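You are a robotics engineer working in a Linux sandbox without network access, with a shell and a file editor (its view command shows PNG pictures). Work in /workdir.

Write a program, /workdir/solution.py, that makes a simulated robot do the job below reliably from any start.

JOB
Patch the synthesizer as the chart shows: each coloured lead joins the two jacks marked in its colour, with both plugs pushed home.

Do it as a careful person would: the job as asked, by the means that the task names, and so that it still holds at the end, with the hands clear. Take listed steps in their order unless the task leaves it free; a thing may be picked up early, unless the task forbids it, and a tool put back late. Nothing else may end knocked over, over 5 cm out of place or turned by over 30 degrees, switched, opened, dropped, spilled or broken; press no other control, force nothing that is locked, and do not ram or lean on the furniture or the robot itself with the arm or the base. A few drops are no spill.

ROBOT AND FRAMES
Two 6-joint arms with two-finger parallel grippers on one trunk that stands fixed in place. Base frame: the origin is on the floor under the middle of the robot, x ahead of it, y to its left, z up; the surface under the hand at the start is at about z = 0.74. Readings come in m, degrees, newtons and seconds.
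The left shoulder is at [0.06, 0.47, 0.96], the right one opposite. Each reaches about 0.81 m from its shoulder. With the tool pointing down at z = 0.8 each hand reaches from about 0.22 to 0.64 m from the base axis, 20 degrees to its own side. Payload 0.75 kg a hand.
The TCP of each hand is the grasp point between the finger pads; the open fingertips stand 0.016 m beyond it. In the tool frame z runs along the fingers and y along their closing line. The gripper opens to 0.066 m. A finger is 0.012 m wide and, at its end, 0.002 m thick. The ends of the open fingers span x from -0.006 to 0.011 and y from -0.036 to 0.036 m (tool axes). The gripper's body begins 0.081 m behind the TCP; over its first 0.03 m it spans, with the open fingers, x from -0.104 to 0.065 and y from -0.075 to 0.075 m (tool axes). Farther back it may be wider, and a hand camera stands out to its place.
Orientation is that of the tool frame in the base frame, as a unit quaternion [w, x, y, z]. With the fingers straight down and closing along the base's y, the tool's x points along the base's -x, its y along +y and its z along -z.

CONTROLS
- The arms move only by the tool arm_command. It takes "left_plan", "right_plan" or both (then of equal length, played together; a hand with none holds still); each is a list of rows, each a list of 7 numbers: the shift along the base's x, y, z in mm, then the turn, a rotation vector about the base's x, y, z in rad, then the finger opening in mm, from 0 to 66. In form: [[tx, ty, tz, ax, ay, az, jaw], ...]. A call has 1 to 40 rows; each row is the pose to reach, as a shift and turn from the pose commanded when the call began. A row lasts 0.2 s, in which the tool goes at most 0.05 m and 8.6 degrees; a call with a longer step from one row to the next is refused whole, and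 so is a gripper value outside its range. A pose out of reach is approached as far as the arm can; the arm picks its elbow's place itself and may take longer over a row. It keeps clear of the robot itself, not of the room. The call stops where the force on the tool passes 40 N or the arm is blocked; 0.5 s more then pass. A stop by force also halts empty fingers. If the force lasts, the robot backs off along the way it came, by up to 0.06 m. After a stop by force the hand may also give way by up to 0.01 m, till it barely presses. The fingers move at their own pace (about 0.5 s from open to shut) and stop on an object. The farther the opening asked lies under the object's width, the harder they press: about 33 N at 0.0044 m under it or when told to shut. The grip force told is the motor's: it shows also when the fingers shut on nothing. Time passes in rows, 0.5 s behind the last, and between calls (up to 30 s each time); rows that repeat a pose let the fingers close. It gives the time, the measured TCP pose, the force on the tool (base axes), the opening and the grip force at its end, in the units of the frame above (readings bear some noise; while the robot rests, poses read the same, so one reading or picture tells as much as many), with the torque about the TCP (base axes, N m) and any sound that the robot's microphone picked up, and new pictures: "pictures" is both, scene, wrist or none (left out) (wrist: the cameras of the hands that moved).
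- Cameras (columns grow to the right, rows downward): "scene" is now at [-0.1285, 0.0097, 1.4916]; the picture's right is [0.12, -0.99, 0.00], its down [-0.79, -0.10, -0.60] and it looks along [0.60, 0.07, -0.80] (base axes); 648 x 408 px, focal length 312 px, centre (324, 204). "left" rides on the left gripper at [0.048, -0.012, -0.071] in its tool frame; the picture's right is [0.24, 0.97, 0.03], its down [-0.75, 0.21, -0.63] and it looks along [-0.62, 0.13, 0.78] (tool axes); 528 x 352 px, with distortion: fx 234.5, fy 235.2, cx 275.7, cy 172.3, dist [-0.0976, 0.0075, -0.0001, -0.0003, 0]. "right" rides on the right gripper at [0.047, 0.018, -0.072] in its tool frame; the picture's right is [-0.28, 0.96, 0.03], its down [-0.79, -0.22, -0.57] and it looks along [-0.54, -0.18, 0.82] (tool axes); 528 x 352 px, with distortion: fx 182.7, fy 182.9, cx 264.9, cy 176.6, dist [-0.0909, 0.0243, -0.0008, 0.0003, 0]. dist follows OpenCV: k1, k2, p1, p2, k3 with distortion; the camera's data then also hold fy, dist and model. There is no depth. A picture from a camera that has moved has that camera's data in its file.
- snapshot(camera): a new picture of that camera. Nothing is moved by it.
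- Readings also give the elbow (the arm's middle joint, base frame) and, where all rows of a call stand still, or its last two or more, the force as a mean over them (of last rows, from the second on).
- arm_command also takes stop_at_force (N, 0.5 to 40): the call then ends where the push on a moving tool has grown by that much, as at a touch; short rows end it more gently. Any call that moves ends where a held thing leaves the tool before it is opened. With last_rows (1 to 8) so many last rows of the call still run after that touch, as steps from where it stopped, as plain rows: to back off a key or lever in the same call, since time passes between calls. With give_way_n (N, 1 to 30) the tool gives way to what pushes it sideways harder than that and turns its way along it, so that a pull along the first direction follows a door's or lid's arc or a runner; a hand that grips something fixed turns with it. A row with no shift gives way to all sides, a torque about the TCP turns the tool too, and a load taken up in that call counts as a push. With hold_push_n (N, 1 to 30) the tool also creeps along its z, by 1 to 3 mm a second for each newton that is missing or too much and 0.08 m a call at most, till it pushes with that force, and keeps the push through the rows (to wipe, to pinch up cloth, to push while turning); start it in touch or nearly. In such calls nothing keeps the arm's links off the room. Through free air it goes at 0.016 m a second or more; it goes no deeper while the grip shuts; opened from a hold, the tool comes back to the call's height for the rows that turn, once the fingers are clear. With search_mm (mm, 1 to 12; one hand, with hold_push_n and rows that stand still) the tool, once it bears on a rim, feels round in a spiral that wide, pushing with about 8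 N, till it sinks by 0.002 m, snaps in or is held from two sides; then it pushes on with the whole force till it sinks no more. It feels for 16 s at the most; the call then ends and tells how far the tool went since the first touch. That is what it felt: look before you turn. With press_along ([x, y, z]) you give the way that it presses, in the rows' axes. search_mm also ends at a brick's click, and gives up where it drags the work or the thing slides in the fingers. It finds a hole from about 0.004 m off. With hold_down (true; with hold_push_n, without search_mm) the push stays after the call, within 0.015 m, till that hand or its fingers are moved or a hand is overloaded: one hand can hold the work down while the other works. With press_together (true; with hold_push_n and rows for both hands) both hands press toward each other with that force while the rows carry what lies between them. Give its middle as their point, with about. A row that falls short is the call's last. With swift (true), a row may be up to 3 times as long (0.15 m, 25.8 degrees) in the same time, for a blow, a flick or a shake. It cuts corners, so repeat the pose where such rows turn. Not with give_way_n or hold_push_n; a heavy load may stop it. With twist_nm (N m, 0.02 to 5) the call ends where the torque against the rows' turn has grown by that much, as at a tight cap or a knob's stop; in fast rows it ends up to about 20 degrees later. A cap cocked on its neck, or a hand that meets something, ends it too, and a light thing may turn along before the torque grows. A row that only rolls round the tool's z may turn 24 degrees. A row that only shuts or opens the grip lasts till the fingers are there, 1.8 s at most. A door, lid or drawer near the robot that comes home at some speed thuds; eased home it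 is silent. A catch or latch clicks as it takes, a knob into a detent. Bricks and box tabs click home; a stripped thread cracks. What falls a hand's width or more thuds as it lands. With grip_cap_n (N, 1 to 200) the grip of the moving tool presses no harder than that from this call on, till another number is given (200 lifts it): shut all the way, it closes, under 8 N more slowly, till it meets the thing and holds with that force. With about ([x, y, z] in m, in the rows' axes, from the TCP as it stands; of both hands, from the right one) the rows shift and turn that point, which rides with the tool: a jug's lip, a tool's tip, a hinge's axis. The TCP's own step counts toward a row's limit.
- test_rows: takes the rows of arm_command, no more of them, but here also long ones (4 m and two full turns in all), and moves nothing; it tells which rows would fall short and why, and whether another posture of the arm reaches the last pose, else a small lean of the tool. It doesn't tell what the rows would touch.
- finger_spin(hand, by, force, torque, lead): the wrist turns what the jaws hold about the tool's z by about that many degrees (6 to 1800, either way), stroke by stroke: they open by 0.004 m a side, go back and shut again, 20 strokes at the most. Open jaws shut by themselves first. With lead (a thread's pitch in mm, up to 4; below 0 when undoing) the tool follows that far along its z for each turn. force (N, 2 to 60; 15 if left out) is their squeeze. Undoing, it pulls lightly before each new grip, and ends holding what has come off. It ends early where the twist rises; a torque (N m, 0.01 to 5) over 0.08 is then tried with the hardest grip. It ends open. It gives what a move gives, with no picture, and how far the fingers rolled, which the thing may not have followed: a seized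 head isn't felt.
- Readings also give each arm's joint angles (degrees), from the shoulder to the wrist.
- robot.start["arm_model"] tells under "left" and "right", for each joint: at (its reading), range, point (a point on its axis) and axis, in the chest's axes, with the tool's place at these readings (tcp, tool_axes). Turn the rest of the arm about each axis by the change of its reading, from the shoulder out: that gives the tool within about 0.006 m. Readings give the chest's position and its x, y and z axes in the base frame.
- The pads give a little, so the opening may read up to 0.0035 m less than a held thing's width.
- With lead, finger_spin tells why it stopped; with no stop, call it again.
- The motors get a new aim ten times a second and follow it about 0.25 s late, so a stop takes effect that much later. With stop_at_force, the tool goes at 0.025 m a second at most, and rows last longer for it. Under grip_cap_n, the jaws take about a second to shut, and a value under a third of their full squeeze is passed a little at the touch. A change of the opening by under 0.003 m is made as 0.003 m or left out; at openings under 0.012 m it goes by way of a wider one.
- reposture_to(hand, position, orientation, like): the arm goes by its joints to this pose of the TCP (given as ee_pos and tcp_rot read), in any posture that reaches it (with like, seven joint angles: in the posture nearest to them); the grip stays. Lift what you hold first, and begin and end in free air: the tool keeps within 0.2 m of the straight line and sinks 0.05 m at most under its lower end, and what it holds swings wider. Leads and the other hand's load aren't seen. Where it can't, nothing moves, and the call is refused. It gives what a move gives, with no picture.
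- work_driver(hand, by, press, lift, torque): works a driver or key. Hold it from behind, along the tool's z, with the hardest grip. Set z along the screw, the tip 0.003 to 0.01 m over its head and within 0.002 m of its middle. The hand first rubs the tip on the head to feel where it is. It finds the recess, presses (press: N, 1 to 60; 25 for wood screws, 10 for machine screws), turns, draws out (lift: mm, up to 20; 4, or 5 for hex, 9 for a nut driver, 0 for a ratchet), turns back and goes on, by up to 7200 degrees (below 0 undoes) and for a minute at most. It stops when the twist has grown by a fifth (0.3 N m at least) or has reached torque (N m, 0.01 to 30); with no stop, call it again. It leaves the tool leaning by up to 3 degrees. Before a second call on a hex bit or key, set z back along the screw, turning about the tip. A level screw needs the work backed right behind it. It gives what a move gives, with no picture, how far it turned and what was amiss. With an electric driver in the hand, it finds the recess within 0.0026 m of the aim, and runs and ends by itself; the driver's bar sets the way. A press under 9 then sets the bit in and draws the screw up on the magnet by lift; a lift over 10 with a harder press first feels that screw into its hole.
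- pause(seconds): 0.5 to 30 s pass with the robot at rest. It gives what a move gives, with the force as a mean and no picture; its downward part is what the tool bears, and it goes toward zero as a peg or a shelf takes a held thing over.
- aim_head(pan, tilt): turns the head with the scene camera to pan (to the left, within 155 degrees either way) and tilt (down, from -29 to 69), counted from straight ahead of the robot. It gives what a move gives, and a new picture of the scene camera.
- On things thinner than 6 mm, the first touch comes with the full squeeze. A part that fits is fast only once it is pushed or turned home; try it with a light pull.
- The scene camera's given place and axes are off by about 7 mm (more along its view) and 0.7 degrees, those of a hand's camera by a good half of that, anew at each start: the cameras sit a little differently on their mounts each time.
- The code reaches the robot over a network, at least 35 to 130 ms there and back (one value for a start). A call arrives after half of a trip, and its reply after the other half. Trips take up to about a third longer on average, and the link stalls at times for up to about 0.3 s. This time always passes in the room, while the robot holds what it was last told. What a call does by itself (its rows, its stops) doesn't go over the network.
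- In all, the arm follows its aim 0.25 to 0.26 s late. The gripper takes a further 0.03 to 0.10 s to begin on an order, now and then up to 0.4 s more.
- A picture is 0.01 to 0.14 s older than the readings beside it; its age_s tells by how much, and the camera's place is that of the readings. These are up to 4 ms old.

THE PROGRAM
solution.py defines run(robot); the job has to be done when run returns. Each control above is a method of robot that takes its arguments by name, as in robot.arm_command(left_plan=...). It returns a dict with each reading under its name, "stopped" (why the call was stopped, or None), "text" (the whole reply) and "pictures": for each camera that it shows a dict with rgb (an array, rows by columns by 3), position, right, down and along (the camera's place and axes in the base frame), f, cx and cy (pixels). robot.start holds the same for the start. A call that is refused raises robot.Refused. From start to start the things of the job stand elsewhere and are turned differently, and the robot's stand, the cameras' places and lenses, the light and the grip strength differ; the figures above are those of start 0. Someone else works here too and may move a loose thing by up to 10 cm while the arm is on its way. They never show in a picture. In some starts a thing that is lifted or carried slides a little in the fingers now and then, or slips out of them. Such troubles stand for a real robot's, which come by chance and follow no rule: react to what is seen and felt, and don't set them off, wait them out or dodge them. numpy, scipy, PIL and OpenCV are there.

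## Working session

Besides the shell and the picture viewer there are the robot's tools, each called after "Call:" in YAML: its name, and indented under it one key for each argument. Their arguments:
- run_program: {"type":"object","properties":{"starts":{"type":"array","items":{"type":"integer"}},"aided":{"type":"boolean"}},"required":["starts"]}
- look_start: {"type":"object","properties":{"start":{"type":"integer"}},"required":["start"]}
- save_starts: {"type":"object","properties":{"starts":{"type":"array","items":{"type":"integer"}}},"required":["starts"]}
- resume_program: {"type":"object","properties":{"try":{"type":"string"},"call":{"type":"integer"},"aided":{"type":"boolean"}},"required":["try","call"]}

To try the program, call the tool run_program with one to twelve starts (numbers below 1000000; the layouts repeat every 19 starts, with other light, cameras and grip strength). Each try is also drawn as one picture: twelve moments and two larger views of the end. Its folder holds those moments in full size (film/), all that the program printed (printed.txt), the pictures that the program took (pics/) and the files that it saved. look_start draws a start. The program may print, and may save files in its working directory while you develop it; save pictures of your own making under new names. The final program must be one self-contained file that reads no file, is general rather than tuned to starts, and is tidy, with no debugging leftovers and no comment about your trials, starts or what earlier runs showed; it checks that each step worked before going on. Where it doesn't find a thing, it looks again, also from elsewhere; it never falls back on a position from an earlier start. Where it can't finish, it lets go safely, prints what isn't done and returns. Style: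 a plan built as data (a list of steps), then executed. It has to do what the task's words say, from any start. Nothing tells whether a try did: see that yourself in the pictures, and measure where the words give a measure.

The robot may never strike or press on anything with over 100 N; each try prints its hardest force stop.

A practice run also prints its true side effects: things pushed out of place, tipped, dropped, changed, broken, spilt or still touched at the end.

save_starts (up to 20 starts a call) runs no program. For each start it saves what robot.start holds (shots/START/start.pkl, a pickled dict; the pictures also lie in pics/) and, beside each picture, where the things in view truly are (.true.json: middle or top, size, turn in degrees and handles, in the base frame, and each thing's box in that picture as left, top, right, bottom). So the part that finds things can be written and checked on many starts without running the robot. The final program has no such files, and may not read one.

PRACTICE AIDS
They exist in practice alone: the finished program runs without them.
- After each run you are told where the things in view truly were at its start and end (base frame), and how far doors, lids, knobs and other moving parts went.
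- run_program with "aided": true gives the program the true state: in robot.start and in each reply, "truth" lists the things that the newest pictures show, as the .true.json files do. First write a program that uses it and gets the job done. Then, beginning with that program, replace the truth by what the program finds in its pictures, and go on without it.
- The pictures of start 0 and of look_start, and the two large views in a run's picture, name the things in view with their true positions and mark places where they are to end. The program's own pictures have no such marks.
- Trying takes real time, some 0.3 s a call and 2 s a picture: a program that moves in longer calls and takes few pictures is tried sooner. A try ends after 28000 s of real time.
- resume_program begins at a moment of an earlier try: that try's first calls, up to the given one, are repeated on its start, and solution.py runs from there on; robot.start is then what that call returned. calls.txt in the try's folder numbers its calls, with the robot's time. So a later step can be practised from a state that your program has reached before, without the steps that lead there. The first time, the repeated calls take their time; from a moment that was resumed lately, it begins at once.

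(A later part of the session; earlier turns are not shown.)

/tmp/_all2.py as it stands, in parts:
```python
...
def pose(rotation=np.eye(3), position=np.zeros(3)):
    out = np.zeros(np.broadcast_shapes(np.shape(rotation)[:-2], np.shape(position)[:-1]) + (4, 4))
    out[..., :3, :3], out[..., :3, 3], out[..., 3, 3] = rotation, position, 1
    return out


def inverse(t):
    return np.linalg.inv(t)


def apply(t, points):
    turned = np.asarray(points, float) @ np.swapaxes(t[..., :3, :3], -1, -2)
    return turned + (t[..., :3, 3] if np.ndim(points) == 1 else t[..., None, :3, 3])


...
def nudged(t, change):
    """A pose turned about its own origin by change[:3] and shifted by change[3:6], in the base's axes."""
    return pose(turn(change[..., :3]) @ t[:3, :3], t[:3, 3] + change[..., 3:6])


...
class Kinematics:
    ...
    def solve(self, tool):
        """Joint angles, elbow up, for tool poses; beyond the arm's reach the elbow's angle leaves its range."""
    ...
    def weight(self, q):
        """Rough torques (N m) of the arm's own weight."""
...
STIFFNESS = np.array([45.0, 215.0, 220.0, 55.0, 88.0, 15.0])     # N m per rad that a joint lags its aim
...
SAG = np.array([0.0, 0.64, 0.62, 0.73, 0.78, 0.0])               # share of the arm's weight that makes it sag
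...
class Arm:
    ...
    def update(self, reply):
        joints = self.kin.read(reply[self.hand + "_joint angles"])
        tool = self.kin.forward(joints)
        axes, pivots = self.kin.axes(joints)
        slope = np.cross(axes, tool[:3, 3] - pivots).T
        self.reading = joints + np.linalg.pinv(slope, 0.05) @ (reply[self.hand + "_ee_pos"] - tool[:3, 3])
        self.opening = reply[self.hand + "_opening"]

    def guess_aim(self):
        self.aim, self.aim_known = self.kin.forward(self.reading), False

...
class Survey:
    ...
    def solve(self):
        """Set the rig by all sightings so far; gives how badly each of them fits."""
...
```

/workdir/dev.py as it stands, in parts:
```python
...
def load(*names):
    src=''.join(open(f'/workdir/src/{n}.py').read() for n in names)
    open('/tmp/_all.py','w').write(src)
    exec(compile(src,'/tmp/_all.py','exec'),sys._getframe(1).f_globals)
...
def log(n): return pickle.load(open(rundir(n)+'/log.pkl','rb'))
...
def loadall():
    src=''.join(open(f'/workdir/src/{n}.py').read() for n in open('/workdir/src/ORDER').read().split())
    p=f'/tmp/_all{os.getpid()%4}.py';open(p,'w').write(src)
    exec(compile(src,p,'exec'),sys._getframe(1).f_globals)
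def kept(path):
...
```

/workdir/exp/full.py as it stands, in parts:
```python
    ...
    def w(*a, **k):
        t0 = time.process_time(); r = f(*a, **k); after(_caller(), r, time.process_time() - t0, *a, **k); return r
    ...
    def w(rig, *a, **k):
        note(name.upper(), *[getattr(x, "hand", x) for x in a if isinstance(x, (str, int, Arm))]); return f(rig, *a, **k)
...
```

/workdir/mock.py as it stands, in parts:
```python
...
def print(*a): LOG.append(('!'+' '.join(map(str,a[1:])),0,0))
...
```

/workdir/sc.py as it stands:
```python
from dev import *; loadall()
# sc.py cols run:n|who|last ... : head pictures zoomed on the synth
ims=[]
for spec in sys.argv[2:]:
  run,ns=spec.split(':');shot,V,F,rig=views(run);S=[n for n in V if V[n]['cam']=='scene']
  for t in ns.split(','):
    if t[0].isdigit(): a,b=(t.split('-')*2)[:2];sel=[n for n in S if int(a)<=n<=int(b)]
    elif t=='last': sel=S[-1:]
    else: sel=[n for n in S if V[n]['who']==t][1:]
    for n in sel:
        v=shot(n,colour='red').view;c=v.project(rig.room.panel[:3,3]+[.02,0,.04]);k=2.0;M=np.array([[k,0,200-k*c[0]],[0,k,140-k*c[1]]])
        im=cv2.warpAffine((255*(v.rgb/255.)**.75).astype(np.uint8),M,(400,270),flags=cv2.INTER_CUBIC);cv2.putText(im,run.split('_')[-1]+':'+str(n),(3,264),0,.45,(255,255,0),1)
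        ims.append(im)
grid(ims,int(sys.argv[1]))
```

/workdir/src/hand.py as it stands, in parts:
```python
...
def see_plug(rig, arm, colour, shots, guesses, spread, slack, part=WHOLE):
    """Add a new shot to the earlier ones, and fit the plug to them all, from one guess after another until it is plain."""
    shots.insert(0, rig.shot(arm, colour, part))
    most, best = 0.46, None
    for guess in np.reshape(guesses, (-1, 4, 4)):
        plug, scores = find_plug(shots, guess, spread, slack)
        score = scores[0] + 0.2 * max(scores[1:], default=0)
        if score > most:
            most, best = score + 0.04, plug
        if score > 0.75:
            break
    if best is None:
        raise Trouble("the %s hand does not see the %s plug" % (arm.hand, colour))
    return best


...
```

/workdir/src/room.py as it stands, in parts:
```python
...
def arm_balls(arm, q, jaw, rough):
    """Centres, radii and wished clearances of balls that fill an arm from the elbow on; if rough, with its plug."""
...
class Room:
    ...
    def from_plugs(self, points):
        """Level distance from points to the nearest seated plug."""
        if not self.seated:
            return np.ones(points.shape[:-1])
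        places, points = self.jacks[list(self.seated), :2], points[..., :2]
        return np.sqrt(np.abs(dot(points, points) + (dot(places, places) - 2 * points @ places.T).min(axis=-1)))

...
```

```bash
cd /workdir && python sm.py 38 | sed 's/<NOT a trouble: forced drop>/<F>/;s/ hand / /g;s/does not/no/g'
```

```text
start57 
  white: P74 H98 C110 Ir126.. H150 T162 Ir169.. L189 
  pink: P193 H209 C221 Il237.. H261 T273 Il280.. L304 
  purple: P308 H324 C336 Il352.. H377 T389 Il396.. L420 
  blue: P424 H440 C452 Il468.. H489 T501 Il508.. L531 
  teal: P535 H551 H563 C575 HANG575 Il592bb.. H653 T665 Il672.. L696 
  green: P700 H718 H728 C740 HANG740 Il757bb.. H814 T826 Il833.... L878 
  orange: P882 H902 H912 C924 Il940.. H965 T977 Il984.. L1008 
  yellow: P1012 H1028 H1038 C1050 Il1066.. H1088 T1100 Il1107.. L1135 
  red: P1139 H1155 C1167 Il1183.. <F> U1210 S1227 H1230 <red plug has turned in left hand> H1233 <red plug has turned in left hand> H1236 <a move was stopped: stopped in row 28 (left hand): force on > H1243 <red plug has turned in left hand> H1246 <red plug has turned in left hand> D1249 <something holds left arm back> <a move was stopped: out of reach> P1256 H1280 <right arm cannot go straight there> H1283 H1295 C1307 HANG1307 <right arm cannot go straight there> C1322 HANG1322 <right no see red plug> C1325 HANG1325 <right no see red plug> C1328 HANG1328 <right no see red plug> Il1331.. <NOT SNAPPED> S1369 <red plug no go home> Il1372b.. U1419 S1439 H1442 H1456 Il1468 <left camera no see jacks> Il1478bb.. U1541 S1562 H1565 <red plug has turned in left hand> Exception: too many troubles
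start58 
  white: P74 <white plug is no longer where it was seen> P87 H103 <white plug has turned in left hand> H106 <right no see white plug> H109 <right no see white plug> H112 <right no see white plug> H115 <white plug has turned in left hand> D118 P125 H145 <right no see white plug> H148 C160 Ir176.. H200 T212 Ir219.. L241 
  pink: P245 H261 C273 Il289 S293 <pink plug no find its jack> Il296 S300 <pink plug no find its jack> H304 C316 Il332b.. H373 T385 Il392.. L415 
  purple: P419 H435 C447 Il463.. H489 T501 Il508.. L534 
  blue: P538 H554 C566 Il590.. H611 T623 Il630.. L656 
  teal: P660 H676 H686 C698 Il714 <left camera no see jacks> Il724.. H750 T762 <something holds right arm back> T766 <right got no good hold> T774 Il781.. L806 
  green: P810 H826 H838 C850 Il866b S891 <green plug no find its jack> H895 C907 Il923 <a move was stopped: stopped in row 6 (left hand): force on t> Exception: too many troubles
start59 
  white: P74 H102 H112 C124 Il140.. H165 T177 Il184.. L210 
  pink: P214 H230 C242 Il258.. H278 T290 Il297.. L322 
  purple: P326 H342 C354 Il370.. H394 T406 Il413.. L437 
  blue: P441 H457 C469 Il501.. H527 T539 <right got no good hold> T547 Il554.. L577 
  teal: P581 H597 H609 C621 Il637bb.. H698 T710 Il717.. L742 
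  green: P746 H762 H774 C786 Il802.. H824 T836 <right got no good hold> T844 Il851.. L877 
  orange: P881 H897 H907 C919 Il935.. H957 T969 Il976.. L1000 
  yellow: P1004 H1020 H1030 C1042 Il1058.. H1086 T1098 Il1105bb.. L1165 
  red: P1169 H1185 C1197 Il1213.. <NOT SNAPPED> S1246 <red plug no go home> Il1249 <left camera no see jacks> Il1259 <left camera no see jacks> Il1269 <left camera no see jacks> Il1279bb.. <F> U1342 S1363 C1366 HANG1366 <right got no good hold> C1393 HANG1393 Il1410bb.. H1469 T1481 Il1488.. <a move was stopped: stopped in row 2 (left hand): force on t> T1520 Il1527 S1534 <red plug no find its jack> H1537 <right no see red plug> H1540 <right arm cannot go straight there> H1543 <right arm cannot go straight there> H1546 <red plug has turned in left hand> H1549 <red plug has turned in left hand> D1552 Exception: too many troubles
start61 
  white: P74 H106 C118 Ir134.. H155 T167 Ir174... L210 
  pink: P214 H230 H240 C252 Ir268...... S332 <a move was stopped: stopped in row 8 (left hand): force on t> SHED334 <a move was stopped: stopped in row 17 (left hand): arm was b> Ir339 <right camera no see jacks> Ir349 <right camera no see jacks> Ir359b...... S446 <pink plug no find its jack> THUD H450 <right got no good hold> H461 <right no see pink plug> H466 <right arm cannot go straight there> H473 <right arm cannot go straight there> H480 <no posture of arms was found> D483 P490 H506 C518 Ir534 S538 <pink plug no find its jack> Ir541b.. H586 <pink plug has turned in left hand> H589 T601 Ir608.. L632 
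  purple: P636 H652 C664 Il680 S684 <purple plug no find its jack> Il687b.. H730 T744 Il751.. L775 
  blue: P779 H795 C807 Il823.. H847 T859 Il866.. L891 
  teal: P895 <left got no good hold> P933 H965 H975 C987 Il1003 <a move was stopped: stopped in row 20 (right hand): force on> <a move was stopped: stopped in row 4 (right hand): force on > Exception: too many troubles
start64 
  white: P74 H102 C114 Ir130.. H155 T167 Ir174.. L195 
  pink: P199 H215 C227 Il243.. H265 T277 Il284.. L305 
  purple: P309 H325 C337 Il353.. H374 T388 Il395.. L418 
  blue: P422 H438 C450 Il466.. H488 T500 <right got no good hold> T508 Il515.. L536 
  teal: P540 H556 H566 C578 Il594bb.. H657 T669 Il676.. L701 
  green: P705 H721 H731 C743 Il759.. H783 T795 Il802.. L824 
  orange: P828 H844 H854 C866 Il882.. H905 T917 Il924... L959 
  yellow: P963 H979 H989 C1001 Il1017.. H1039 T1051 Il1058bb.. L1113 
  red: P1117 H1133 C1145 Il1161... S1200 <a move was stopped: stopped in row 10 (right hand): arm was > SHED1205 SHED1207 SHED1209 SHED1211 Il1215bb.. <NOT SNAPPED> <left got no good hold> H1274 <a move was stopped: stopped in row 12 (right hand): arm was > SHED1279 <a move was stopped: stopped in row 9 (right hand): force on > H1281 <a move was stopped: stopped in row 7 (right hand): force on > SHED1286 SHED1288 SHED1290 SHED1292 H1296 THUD C1308 Il1332bb.. <NOT SNAPPED> S1388 <red plug no go home> H1392 <red plug has turned in right hand> H1395 C1407 Il1423bb. <a move was stopped: stopped in row 1 (right hand): held thin> C1474 HANG1474 Il1499bb.. <NOT SNAPPED> <left got no good hold> H1555 C1567 Il1583bb.. <NOT SNAPPED> <left got no good hold> H1643 C1655 Il1671bb.. <NOT SNAPPED> S1731 <red plug no go home> H1735 <red plug has turned in right hand> H1738 C1750 <right no see red plug> C1752 HANG1752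 <right no see red plug> Exception: too many troubles
start66 
  white: P74 H94 C106 Ir122.. H147 T159 Ir166.. L188 
  pink: P192 H208 C220 Il236.. H256 T268 Il275.. L297 
  purple: P301 H317 C329 Il345.. H367 T379 Il386.. L406 
  blue: P410 H426 C438 Il462.. H489 T501 Il508.. L533 
  teal: P537 H553 H567 C579 Il595b S620 <teal plug no find its jack> Il623b.. H664 T676 Il683.. L710 
  green: P714 H730 H740 C752 Il768.. H793 T805 Il812.. L838 
  orange: P842 H858 H868 C880 Il896.. H919 T931 Il938..... L992 
  yellow: P996 H1012 H1022 C1034 Il1050.. H1074 T1086 Il1093.. L1116 
  red: P1120 H1136 C1148 Il1164.. <F> U1195 S1213 C1216 HANG1216 <right no see red plug> C1223 HANG1223 Il1240.. H1265 T1277 Il1284.. L1309 <SEATED 18>
start68 
  white: P74 H90 C102 Ir142.. H167 T179 Ir186.. L213 
  pink: P217 H233 C245 Il261.. H288 T300 Il308.. L333 
  purple: P337 H353 C365 Il381.. H403 T415 Il422.. L447 
  blue: P451 H467 C479 Il511.. H536 T548 Il555.. L579 
  teal: P583 H599 H609 C621 Il637bb.. H700 T712 Il719.. L740 
  green: P744 H760 H770 C782 Il798.. H824 T836 Il843.. L870 
  orange: P874 H890 H900 C912 <right no see orange plug> C922 HANG922 <right no see orange plug> C931 HANG931 Il948.. H970 T982 Il989.. L1015 
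  yellow: P1019 H1047 H1057 C1069 Il1093.. H1119 T1131 Il1138bb.. L1199 
  red: P1203 <a move was stopped: stopped in row 4 (right hand): force on > P1216 <a move was stopped: stopped in row 4 (right hand): force on > P1229 <a move was stopped: stopped in row 4 (right hand): force on > P1242 H1270 C1282 Il1298.. <F> THUD U1326 S1348 C1351 HANG1351 <right no see red plug> C1356 HANG1356 Il1373.. H1397 T1409 Il1416.. L1444 <SEATED 18>
start70 
  white: P74 H90 C102 Ir118.. H142 T154 Ir161.. L182 
  pink: P186 H202 C214 Il230.. H254 T266 Il273.. L300 
  purple: P304 H320 C332 Il348.. H370 T382 Il389.. L409 
  blue: P413 H429 C441 Il457.. H479 T491 Il498.. L519 
  teal: P523 H539 H551 C563 Il579bb.. H637 T649 Il656.. L678 
  green: P682 H698 H708 C720 Il736bb.. H796 T808 <something holds right arm back> SHED812 SHED814 SHED816 T820 Il827.. L851 
  orange: P855 H881 H891 C903 Il919.. H944 T956 Il963.. L986 
  yellow: P990 H1010 H1020 C1032 Il1048.. <NOT SNAPPED> S1085 <yellow plug no go home> Il1088bb.. H1150 T1162 Il1169bb.. L1227 
  red: P1231 H1247 C1259 Il1275.. <F> U1303 S1321 C1324 HANG1324 Il1341.. H1366 T1378 Il1385.. L1407 <SEATED 18>
start71 
  white: P74 H90 C102 Ir118.. H140 T152 Ir159.. L183 
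  pink: P187 H203 H213 C225 Ir241 <right camera no see jacks> Ir251 <right camera no see jacks> Ir261 <right camera no see jacks> Ir271 <something holds left arm back> SHED273 SHED275 SHED277 SHED279 SHED281 SHED283 Ir287 <right camera no see jacks> Ir297 <right camera no see jacks> Ir307 <right camera no see jacks> Ir317 <right camera no see jacks> Ir327 <right camera no see jacks> Ir337 <right camera no see jacks> Ir347 <right camera no see jacks> Ir357 S361 <pink plug no find its jack> Ir364 <right camera no see jacks> Ir374 <right camera no see jacks> Exception: too many troubles
start72 
  white: P74 H90 H100 C112 Il128... H159 T171 Il178.. L200 
  pink: P204 H220 C232 Il248.. H275 <pink plug has turned in right hand> H278 T290 Il297.. L325 
  purple: P329 H345 C357 Il373.. H395 T407 Il414.. L442 
  blue: P446 H462 C474 Il490.. H518 T530 Il537.. L563 
  teal: P567 H583 H595 C607 Il623.. H649 T661 Il668.. L689 
  green: P693 H709 H721 C733 <right no see green plug> C739 HANG739 <right got no good hold> C758 HANG758 Il775.. H803 T815 Il822.. L846 
  orange: P850 H874 H886 C898 <right got no good hold> C918 HANG918 <something holds right arm back> SHED925 SHED927 C931 HANG931 <right no see orange plug> C936 HANG936 Il953 <left camera no see jacks> Il963.. H993 T1005 Il1012.. L1036 
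  yellow: P1040 H1056 H1066 C1078 Il1094 <a move was stopped: stopped in row 8 (right hand): force on > SHED1099 SHED1101 <a move was stopped: stopped in row 16 (right hand): arm was > Il1103 <something holds right arm back> SHED1105 SHED1107 SHED1109 SHED1111 SHED1113 SHED1115 SHED1117 SHED1119 <a cable holds right back> Il1121 <something holds right arm back> SHED1123 SHED1125 SHED1127 SHED1129 SHED1131 SHED1133 SHED1135 SHED1137 <a move was stopped: stopped in row 15 (right hand): force on> Il1139 <left camera no see jacks> Il1149 <something holds right arm back> SHED1151 <a move was stopped: stopped in row 14 (right hand): arm was > Il1153 <something holds right arm back> SHED1155 SHED1157 <a move was stopped: stopped in row 7 (right hand): force on > Il1159.. S1187 <a move was stopped: stopped in row 15 (right hand): force on> <a move was stopped: stopped in row 4 (right hand): force on > Exception: too many troubles
start74 
  white: P74 H90 C102 Ir118.. H140 T152 Ir159.. L184 
  pink: P188 H204 C216 Il232.. H255 T267 Il274.. L298 
  purple: P302 H318 C330 Il346.. H368 T380 Il387.. L411 
  blue: P415 H431 C443 Il459.. H484 T496 Il503.. L524 
  teal: P528 H544 H554 C566 Il582bb.. H642 T654 Il661.. L683 
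  green: P687 H703 H713 C725 Il741b.. H785 T797 <something holds right arm back> SHED800 <a move was stopped: stopped in row 23 (right hand): force on> T802 <something holds right arm back> SHED804 SHED806 SHED808 SHED810 SHED812 T816 Il823.. L843 
  orange: P847 H871 H881 C893 Il909 <a move was stopped: stopped in row 13 (right hand): force on> <a move was stopped: stopped in row 4 (right hand): force on > Il916 <left camera no see jacks> Il926.. H950 <something holds right arm back> SHED952 SHED954 SHED956 SHED958 SHED960 SHED962 SHED964 SHED966 <a cable holds right back> H968 <something holds right arm back> SHED970 SHED972 SHED974 SHED976 SHED978 SHED980 SHED982 SHED984 <a cable holds right back> H986 T998 Il1005 <left camera no see jacks> T1018 Il1025.. L1045 
  yellow: P1049 <a move was stopped: stopped in row 4 (left hand): force on t> P1075 H1101 H1111 C1123 Il1139bb.. H1201 T1213 Il1220.. L1244 
  red: P1248 H1264 C1276 Il1292.. <F> U1321 S1342 C1345 HANG1345 <right no see red plug> C1352 HANG1352 <a move was stopped: stopped in row 6 (right hand): force on > <a move was stopped: stopped in row 4 (right hand): force on > C1358 HANG1358 <a move was stopped: stopped in row 4 (right hand): force on > SHED1363 <a move was stopped: stopped in row 16 (right hand): force on> C1365 HANG1365 <a move was stopped: stopped in row 5 (right hand): force on > <a move was stopped: stopped in row 4 (right hand): force on > Il1371 <a move was stopped: stopped in row 4 (right hand): force on > SHED1376 <a move was stopped: stopped in row 4 (right hand): force on > Il1379 <a move was stopped: stopped in row 4 (right hand): force on > <a move was stopped: stopped in row 4 (right hand): force on > Exception: too many troubles
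start75 
  white: P74 H90 H100 C112 <right no see white plug> C118 HANG118 <right no see white plug> C121 HANG121 <right no see white plug> C124 HANG124 <right no see white plug> Il127.. P153 <white plug is no longer where it was seen> P206 <white plug is no longer where it was seen> U241 S259 Il262.. U288 S306 Il309.. U336 S354 Il357..... U413 S431 Il434.. U463 S481 Il484... U519 S537 Il540.. U564 S582 Il585.. U611 S629 Il632... U667 S685 Il688.. U710 S728 Il731.. U757 S776 Il779.. U806 S825 Il828.. U853 S872 Il875.. U901 S919 Il922.. U949 S967 Il970.. U994 S1012 Il1015.. U1037 S1055 Il1058.... S1103 <white plug no find its jack> H1106 H1116 Il1128b.. U1172 S1190 Il1193b.. U1236 S1254 Il1257b.. U1300 S1319 Il1322b.. U1362 S1380 Il1383b.. U1424 S1442 Il1445b.. U1488 S1506 Il1509 THUDb..... S1577 <white plug no find its jack> H1580 <right no see white plug> H1583 H1593 Il1605b.. U1649 S1667 Il1670b... U1721 S1739 Il1742b...... S1832 <white plug no find its jack> Il1835b...... <a move was stopped: stopped in row 10 (left hand): force on > Il1918 S1922 <white plug no find its jack> H1925 <right no see white plug> H1928 <white plug has turned in left hand> Exception: too many troubles
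```

```bash
cd /workdir && python sc.py 4 38_66:last 38_68:1203-1206 38_70:last 38_57:1139-1142 38_59:1169-1172 38_64:1117-1120 38_74:1248-1251 38_72:1040-1043 38_58:810-813 38_61:895-898 38_71:187-190 38_74:687-690
```

```text
(no output)
```

View /workdir/v/a.png

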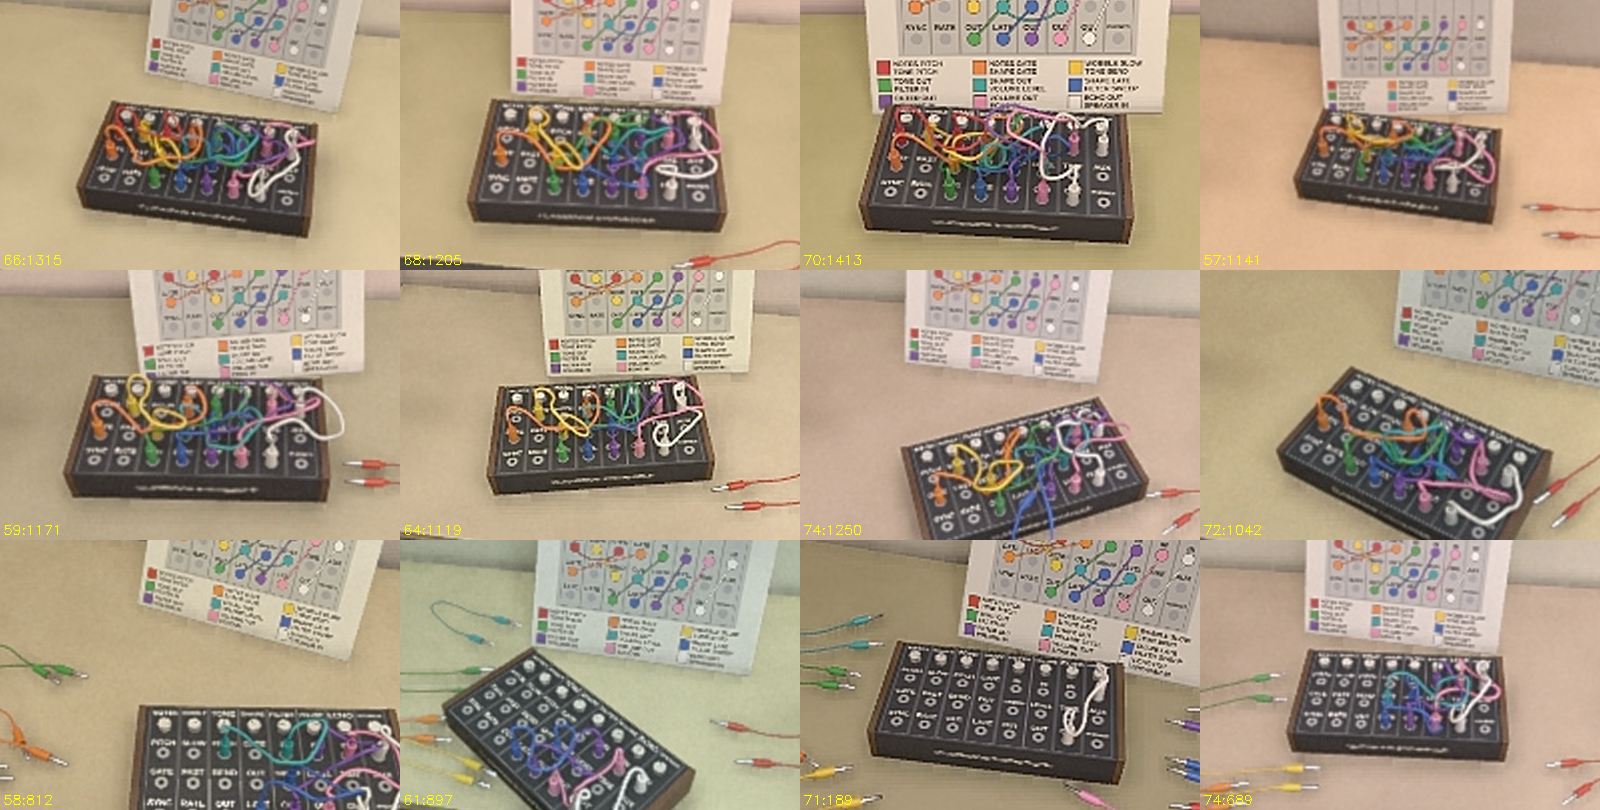

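```bash
cd /workdir && cat > hk.py <<'E'
from dev import *; loadall()
import re
# hk.py run_start from to : lowest hand parts over the seated plugs, per call
def paths(run,a0,a1):
    d='%03d_start%s'%(int(run.split('_')[0]),run.split('_')[1])
    ns=sorted(int(re.search(r'state_(\d+)',f)[1]) for f in glob.glob('runs/'+d+'/state_*.bin'))
    L=pickle.load(open('runs/'+d+'/log.pkl','rb'));n0=max(n for n in ns if n<=a0);rig=kept(d+'/state_%d.bin'%n0)[0]
    for n,name,kw,e in L:
        if n<=n0 or n>a1: continue
        if name=='reposture_to':
            a=rig.arms[kw['hand']=='right'];w=kw['orientation'];a.aim=pose(Rotation.from_quat(w[1:]+w[:1]).as_matrix(),kw['position'])
        if name=='arm_command':
            for a in rig.arms:
                if a.hand+'_plan' in kw:
                    r=np.array(kw[a.hand+'_plan']);T=nudged(a.aim,np.c_[r[:,3:6],r[:,:3]/1e3]);q=a.kin.solve(T)+a.offset
                    q=q+np.array([SAG*a.kin.weight(x)/STIFFNESS for x in q]);a.aim=T[-1]
                    if n>=a0: yield n,rig,a,q,e
        if 'left_joint angles' in e:
            for a in rig.arms:
                a.update(e)
                if e['stopped']: a.guess_aim()
        if n in ns: rig=kept(d+'/state_%d.bin'%n)[0]
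NAMES='f f f f f f cam cam2 neck back wrist wrist2 bar bar bar bar'.split()
if __name__=='__main__':
  for spec in sys.argv[1:]:
    run,r=spec.split(':');print(spec)
    for n,rig,a,q,e in paths(run,*map(int,r.split('-'))):
        h,a.hold=a.hold,None;P,R,W=arm_balls(a,q,30,True);a.hold=h;room=rig.room
        P=P[:,6:16];R=R[6:16];loc=apply(inverse(room.panel),P.reshape(-1,3)).reshape(P.shape);hgt=loc[...,2]-R
        near=np.min([room.from_plugs(P+room.panel[:3,0]*s) for s in(0,.04,.08)],axis=0)-R<.03
        hgt=np.where(near,hgt,9);i=np.unravel_index(hgt.argmin(),hgt.shape)
        if hgt.min()<.15 and len(q)>1: print('  ',n,a.hand[0],'row %d/%d'%(i[0]+1,len(q)),NAMES[6+i[1]],'h %.0f'%(hgt.min()*1e3),(loc[i][:2]*1e3).round(),'F',np.round(e[a.hand+'_force']),'STOP'*bool(e['stopped']))
E
python hk.py 38_70:796-812 38_74:785-800 38_58:750-764 38_58:907-925 38_72:898-925 38_72:1078-1097 38_71:261-273 38_61:328-334 38_64:1196-1203 38_74:893-912
```

```text
38_70:796-812
   797 l row 1/30 cam h 136 [-16.  49.] F [-8.  7. -2.] 
   797 r row 18/30 bar h 95 [-177. -116.] F [ 5.  6. -4.] 
   805 r row 4/5 bar h 128 [-117. -155.] F [ 5.  7. -3.] 
   806 r row 1/4 bar h 142 [-149. -148.] F [ 4.  7. -4.] 
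   809 r row 39/39 cam h 87 [-107. -115.] F [ 1. -0.  2.] 
   811 r row 11/33 bar h 89 [ -94. -155.] F [-9. -8. -6.] 
   812 r row 1/4 cam h 141 [ -33. -143.] F [  8.   9. -10.] 
38_74:785-800
   786 l row 1/30 cam h 134 [-20.  43.] F [ 2. -3. -3.] 
   786 r row 30/30 cam h 94 [-173. -101.] F [1. 1. 3.] 
   794 r row 1/5 cam h 104 [-174. -106.] F [ 4.  7. -2.] 
   795 r row 1/4 bar h 137 [-143. -158.] F [ 3.  6. -4.] 
   798 r row 38/38 cam h 57 [-139.  -31.] F [  4. -14.  -2.] 
   799 r row 1/4 cam h 62 [-98. -67.] F [ 6.  7. -7.] 
   800 r row 1/4 cam h 77 [-103.  -79.] F [ 6.  7. -7.] 
38_58:750-764
   751 l row 1/14 cam h 123 [-66.   4.] F [  7. -12.   0.] 
38_58:907-925
   910 r row 28/28 wrist h 75 [ 1. 80.] F [-0. -1.  3.] 
   912 r row 1/35 wrist2 h 100 [-13.  54.] F [ -2. -11.   2.] 
   925 l row 7/7 cam h 108 [-14.  20.] F [ 1. -4.  3.] 
38_72:898-925
   899 r row 16/16 cam h 148 [-121. -125.] F [1. 2. 3.] 
   901 r row 26/26 cam h 54 [   6. -149.] F [1. 3. 3.] 
   903 r row 1/4 cam h 61 [  -1. -136.] F [-6. -8.  1.] 
   913 r row 6/8 cam h 47 [ -6. -82.] F [-10. -14.   2.] 
   916 r row 7/7 cam h 49 [   1. -132.] F [ 6.  8. -5.] 
   917 r row 1/4 cam h 52 [   1. -138.] F [ 5.  7. -6.] 
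   918 r row 1/4 cam h 73 [   4. -157.] F [ 5.  9. -4.] 
   919 r row 1/23 cam h 103 [  11. -172.] F [5. 1. 2.] 
   922 r row 28/28 cam h 53 [ -96. -143.] F [ 1. -3. -1.] 
   924 r row 1/4 cam h 52 [ -82. -138.] F [ -6. -22.  -1.] 
   925 r row 1/4 cam h 54 [ -79. -139.] F [ 5.  7. -7.] 
38_72:1078-1097
   1079 r row 18/18 cam h 148 [ -67. -116.] F [1. 2. 2.] 
   1081 r row 26/26 cam h 63 [  74. -144.] F [1. 2. 3.] 
   1083 r row 4/4 cam h 65 [  63. -117.] F [-5. -7.  2.] 
   1093 r row 6/6 cam h 58 [ 56. -94.] F [-7. -9.  2.] 
   1095 r row 1/31 cam h 83 [ 61. -92.] F [-0. -1. -1.] STOP
38_71:261-273
   262 r row 1/4 cam h 142 [-116. -112.] F [-8. -8.  0.] 
   263 r row 7/7 cam h 110 [-111. -104.] F [2. 1. 3.] 
   265 r row 4/4 cam h 93 [-110. -106.] F [-0.  2.  3.] 
   267 r row 4/4 cam h 79 [-112. -105.] F [ 0. -1.  4.] 
   270 r row 1/4 cam h 98 [-116. -104.] F [7. 8. 0.] 
   271 r row 1/4 cam h 125 [-122. -108.] F [ 8.  9. -1.] 
   272 r row 1/10 cam h 136 [-122. -112.] F [-7. -7.  1.] 
38_61:328-334
   328 r row 1/2 cam h 64 [-107. -120.] F [ 1.  3. 11.] 
   329 r row 1/2 cam h 58 [-104. -120.] F [-4. -5. 16.] 
   332 r row 1/8 cam h 93 [-102. -111.] F [-0. -0.  0.] 
38_64:1196-1203
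   1196 l row 1/2 cam h 74 [ -7. 122.] F [-1.  0.  6.] 
   1197 l row 1/2 cam h 70 [ -8. 124.] F [-1.  1. 11.] 
   1200 l row 1/8 cam h 98 [ -0. 116.] F [ 1. -0.  1.] 
38_74:893-912
   894 r row 10/10 cam h 148 [-79. -84.] F [-2. -1.  2.] 
   896 r row 27/28 cam h 42 [-176.  -52.] F [0. 2. 3.] 
   898 r row 4/4 cam h 41 [-153.  -31.] F [-3. -8.  2.] 
   908 r row 4/6 cam h 29 [-133.  -13.] F [-4. -8.  3.] 
   910 r row 1/13 cam h 45 [-128.  -16.] F [ 3.  3. -4.] STOP
```

```bash
cd /workdir && python vw.py 3 1 38_66:1035-1038,1076-1080 38_70:1033-1036,809-811,821-823 38_74:798-800,894-897
```

```text
(no output)
```

View /workdir/v/a.png

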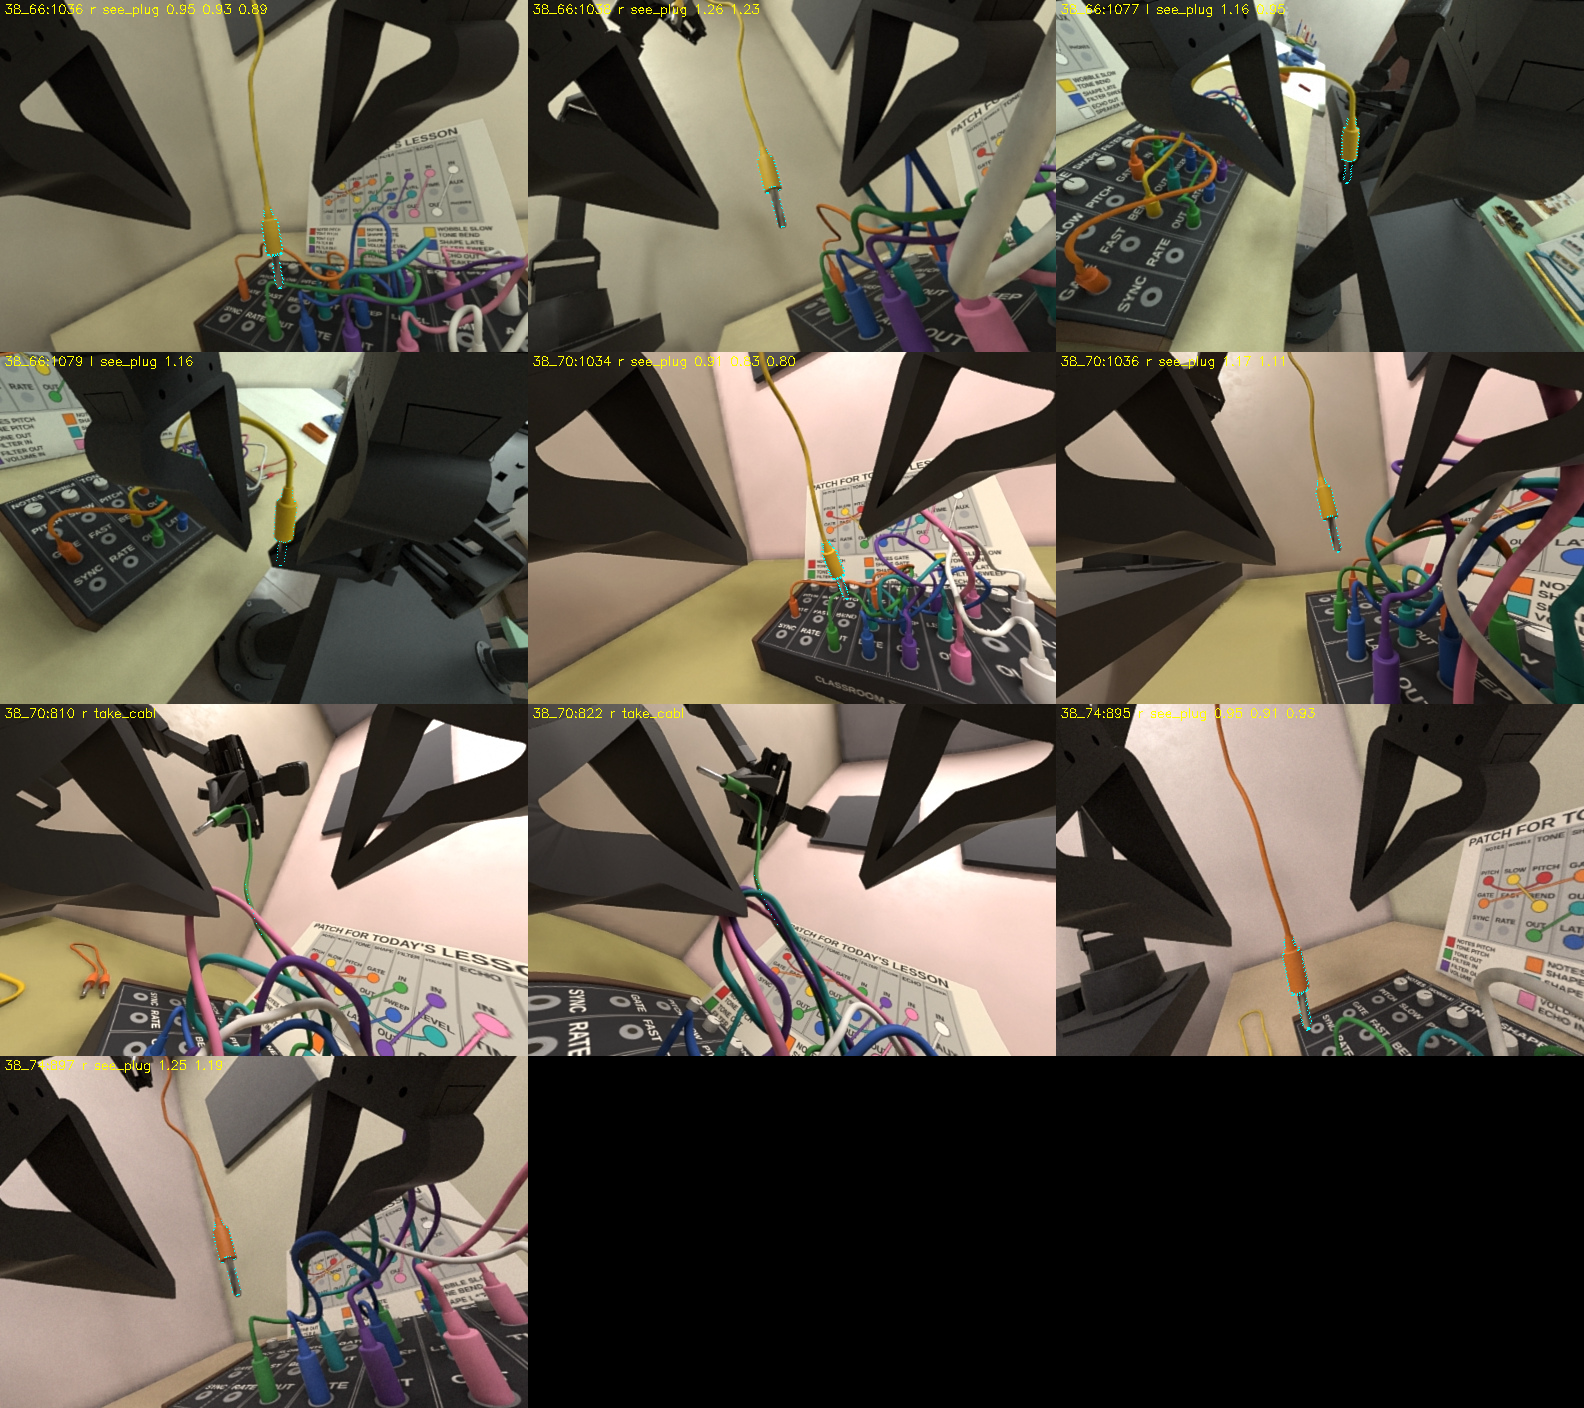

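```bash
cd /workdir && cat > sg.sh <<'E'
#!/bin/bash
r=$(printf %03d ${1%_*})_start${1#*_}; echo "== $1"
awk -v a=$2 -v b=$3 '/^\[/{n=substr($1,2)+0} n>=a&&n<=b' /workdir/runs/$r/out.txt | grep -v "CHECKP\|opt nearby\|opt trace\|>>\|${4:-XXX}" | sed 's/ t=[0-9]*\]//;s/^\[//;s/  */ /g;s/ cpu .*//;s/np.float64//g' | cut -c1-${W:-170}
E
chmod +x sg.sh; ./sg.sh 38_68 1203 1216 "fit fit"; ./sg.sh 38_74 1060 1075 "fit fit"; ./sg.sh 38_74 1338 1366
```

```text
== 38_68
1203 mv withdraw r 303 110 925 e 2.6 -1.3 -3.5 F 5 11 -3 o 36.0
1203 PICK_UP red left
1204 mv travel l 371 420 1118 e 1.2 -0.5 -2.1 F -1 1 0 o 23.4 r 369 -419 1120 e -1.3 0.9 -0.4 F 6 2 4 o 36.0
1205 rings track_panel 6
1205 opt view_spot 0.4 0.08 -0.08 0.51 0.11
1206 mv travel r 245 -133 849 e -0.4 -0.8 -1.1 F 2 0 3 o 66.1
1207 opt view_spot 0.1 0.18 0.30 1.22 0.11
1208 mv travel r 286 -144 849 e -0.5 -0.5 0.2 F -5 -4 1 o 66.1
1209 loose [('215 -120 745', (1.02)), ('249 -109 743', (0.88))]
1209 opt plan_picks 68.9 1.98 0.34 -0.25 0.00 0.00
1209 opt plan_picks 107.0 1.91 0.41 -0.11 -0.00 0.00
1209 opt plan_picks 110.4 2.01 0.37 -0.05 0.00 0.00
1209 opt plan_picks 19.4 1.31 0.38 -0.21 -0.00 0.00
1209 opt plan_picks 20.2 1.28 0.33 0.00 -0.00 0.00
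1209 opt plan_picks 58.3 1.90 0.14 0.13 0.00 0.00
1209 opt plan_picks 57.5 2.09 0.25 -0.00 0.00 0.00
1209 opt plan_picks 80.1 2.05 0.12 0.03 0.00 0.00
1209 opt plan_picks 5.4 1.07 0.10 0.19 -0.00 0.00
1209 opt plan_picks 9.3 1.19 0.19 0.01 -0.00 0.00
1209 chosen 5.4 right 249 -109 743 entry 0 16.0
1209 opt travel 1.2
1210 mv travel r 252 -95 796 e -0.1 -1.1 -1.1 F 0 1 3 o 44.1
1211 mv pick_up r 253 -93 788 e 2.2 1.3 5.7 F 0 -3 12 o 43.0
1212 fit pick_up 0.90 d 0.2 0.1 -0.4 tilt -1.3 -0.3
Trouble: a move was stopped: stopped in row 4 (right hand): the force on the tool passed its limit at 40 N (the readings are from after the stop); the commanded pose is n
1213 RECOVER
1214 mv withdraw r 262 -98 820 e 3.1 4.3 5.6 F 4 5 -4 o 43.7
1215 mv withdraw r 271 -103 852 e 2.6 4.0 6.2 F -1 1 -5 o 43.7
1216 PICK_UP red left
== 38_74
1060 mv travel r 492 -205 871 e 1.2 0.6 2.7 F -7 -6 -0 o 65.6
1061 opt view_spot 0.0 0.29 0.17 0.52 0.11
1062 mv travel r 522 -252 859 e 0.7 0.1 2.0 F -10 -3 0 o 65.6
1063 loose []
1063 chosen 8.3 left 275 227 753 entry -29 12.5
1064 mv travel l 283 238 807 e 4.6 -3.8 -1.4 F -4 2 1 o 34.1
1065 mv pick_up l 278 242 790 e -0.2 -0.2 -3.5 F 1 -0 4 o 34.1
1066 fit pick_up 0.90 d 0.1 -0.1 1.2 tilt -0.5 0.6
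1067 mv pick_up l 282 237 776 e 4.0 -4.3 -1.6 F -5 4 2 o 34.1
1068 fit pick_up 0.90 d 0.1 0.1 0.2 tilt -0.5 0.1
1069 mv pick_up l 282 270 775 e -0.4 1.1 -3.1 F 4 -4 -5 o 12.1
Trouble: a move was stopped: stopped in row 4 (left hand): the force on the tool passed its limit at 43 N (the readings are from after the stop); the commanded pose is no
1070 RECOVER
1071 mv withdraw l 292 267 812 e 7.8 -2.9 9.9 F -1 0 -5 o 12.1
1072 mv withdraw l 299 268 849 e 6.7 -1.6 9.5 F -1 0 -5 o 12.1
1074 mv withdraw r 524 -256 889 e -1.2 1.6 2.7 F -0 1 -4 o 65.6
1075 mv withdraw r 527 -261 919 e -1.3 1.0 3.1 F 0 1 -4 o 65.6
1075 PICK_UP yellow left
== 38_74
1338 @ press -25 (0.02,) SNAP 2.9 -0.7 -10.0 lean 0.6 0.0 F -8 7 -16
1339 mv pull_out l 376 97 878 e 0.4 -0.1 0.2 F -1 0 -6 o 12.3
1339 pulled True
1341 mv lift_lead l 372 98 1221 e 0.6 -0.8 -1.3 F -5 7 -9 o 12.3
1342 SHOW_PLUG left red
1342 opt show_plug 0.0 0.23 0.04 1.17 -0.00 -0.01 -1.13 0.75 1.25
1342 opt travel 0.1
1343 mv travel l 232 43 1196 e -0.3 -1.0 -0.9 F 0 -2 4 o 12.3 r 189 4 1167 e 0.6 1.3 0.3 F 1 9 2 o 66.0
1344 fit see_slant 1.21 d 3.3 -3.4 2.5 tilt 0.8 0.0
1345 fit see_own 0.87 d 0.7 0.4 1.2 tilt 0.0 -0.2
1345 held see_slant 9.3 0.4 24.3 lat -0.2 slid 1.3 0.87
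1345 slant held 9.3 0.4 24.3 phi 22.0 1.21
1345 CATCH_OTHER_END left red
1345 HANG_ANEW left
1345 opt hang_anew 1.2 0.34 0.14 1.19 0.05 0.06 -0.95
1345 opt travel 0.2
1346 mv travel l 344 140 1216 e 0.9 0.3 0.1 F -8 8 -11 o 12.3 r 367 -419 1124 e -2.9 1.2 3.6 F 1 2 -4 o 66.0
1346 opt plan_take 2.0 0.22 1.24
1347 mv travel r 311 56 983 e 0.1 2.0 1.1 F -1 -5 1 o 66.0
1348 fit see_plug 1.08 d -38.0 18.2 -9.0 tilt -23.7 -1.2
1348 opt plan_take 3.6 0.17 1.03
1348 opt travel 0.9
1349 mv travel r 371 101 898 e 3.1 -3.4 -0.1 F 1 0 4 o 66.0
1350 fit see_plug 0.25 0.47 d 8.0 10.1 -4.9 tilt -1.8 -1.2
Trouble: the right hand does not see the red plug
1350 RECOVER
1351 mv withdraw r 368 81 916 e 0.3 -2.0 -3.7 F 4 8 -5 o 66.0
1352 mv withdraw r 367 62 936 e 1.6 -2.7 -2.2 F 5 6 -5 o 66.0
1352 CATCH_OTHER_END left red
1352 HANG_ANEW left
1352 opt hang_anew 0.5 0.35 0.10 1.21 -0.46 0.11 0.09
Trouble: a move was stopped: stopped in row 6 (right hand): the force on the tool passed its limit at 40 N (the readings are from after the stop); the commanded pose is n
1353 RECOVER
1354 mv withdraw l 341 143 1252 e -1.0 3.2 5.8 F -5 4 -7 o 12.3
1355 mv withdraw l 334 154 1280 e -1.6 3.0 4.1 F 3 -3 3 o 12.3
Trouble: a move was stopped: stopped in row 4 (right hand): the force on the tool passed its limit at 40 N (the readings are from after the stop); the commanded pose is n
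1358 CATCH_OTHER_END left red
1358 HANG_ANEW left
1358 opt hang_anew -0.2 0.36 0.10 1.20 -0.30 0.16 -0.28
Trouble: a move was stopped: stopped in row 4 (right hand): the force on the tool passed its limit at 40 N (the readings are from after the stop); the commanded pose is n
1359 RECOVER
1360 mv withdraw l 330 158 1305 e -5.5 6.0 14.5 F -2 2 -7 o 12.3
1361 mv withdraw l 318 173 1339 e -5.0 5.9 11.7 F 5 -8 13 o 12.3
1363 mv withdraw r 346 -4 954 e -4.4 4.4 -12.5 F 11 21 -21 o 66.0
1363 SHED_CABLE right
1363 opt shed_cable 3.0 -0.26 -1.21 0.49 0.00 0.00 0.00
Trouble: a move was stopped: stopped in row 16 (right hand): the force on the tool passed its limit at 40 N (the readings are from after the stop); the commanded pose is 
1365 CATCH_OTHER_END left red
1365 HANG_ANEW left
1365 opt hang_anew 0.5 0.28 0.15 1.20 -0.01 0.23 -0.73
Trouble: a move was stopped: stopped in row 5 (right hand): the force on the tool passed its limit at 40 N (the readings are from after the stop); the commanded pose is n
1366 RECOVER
```

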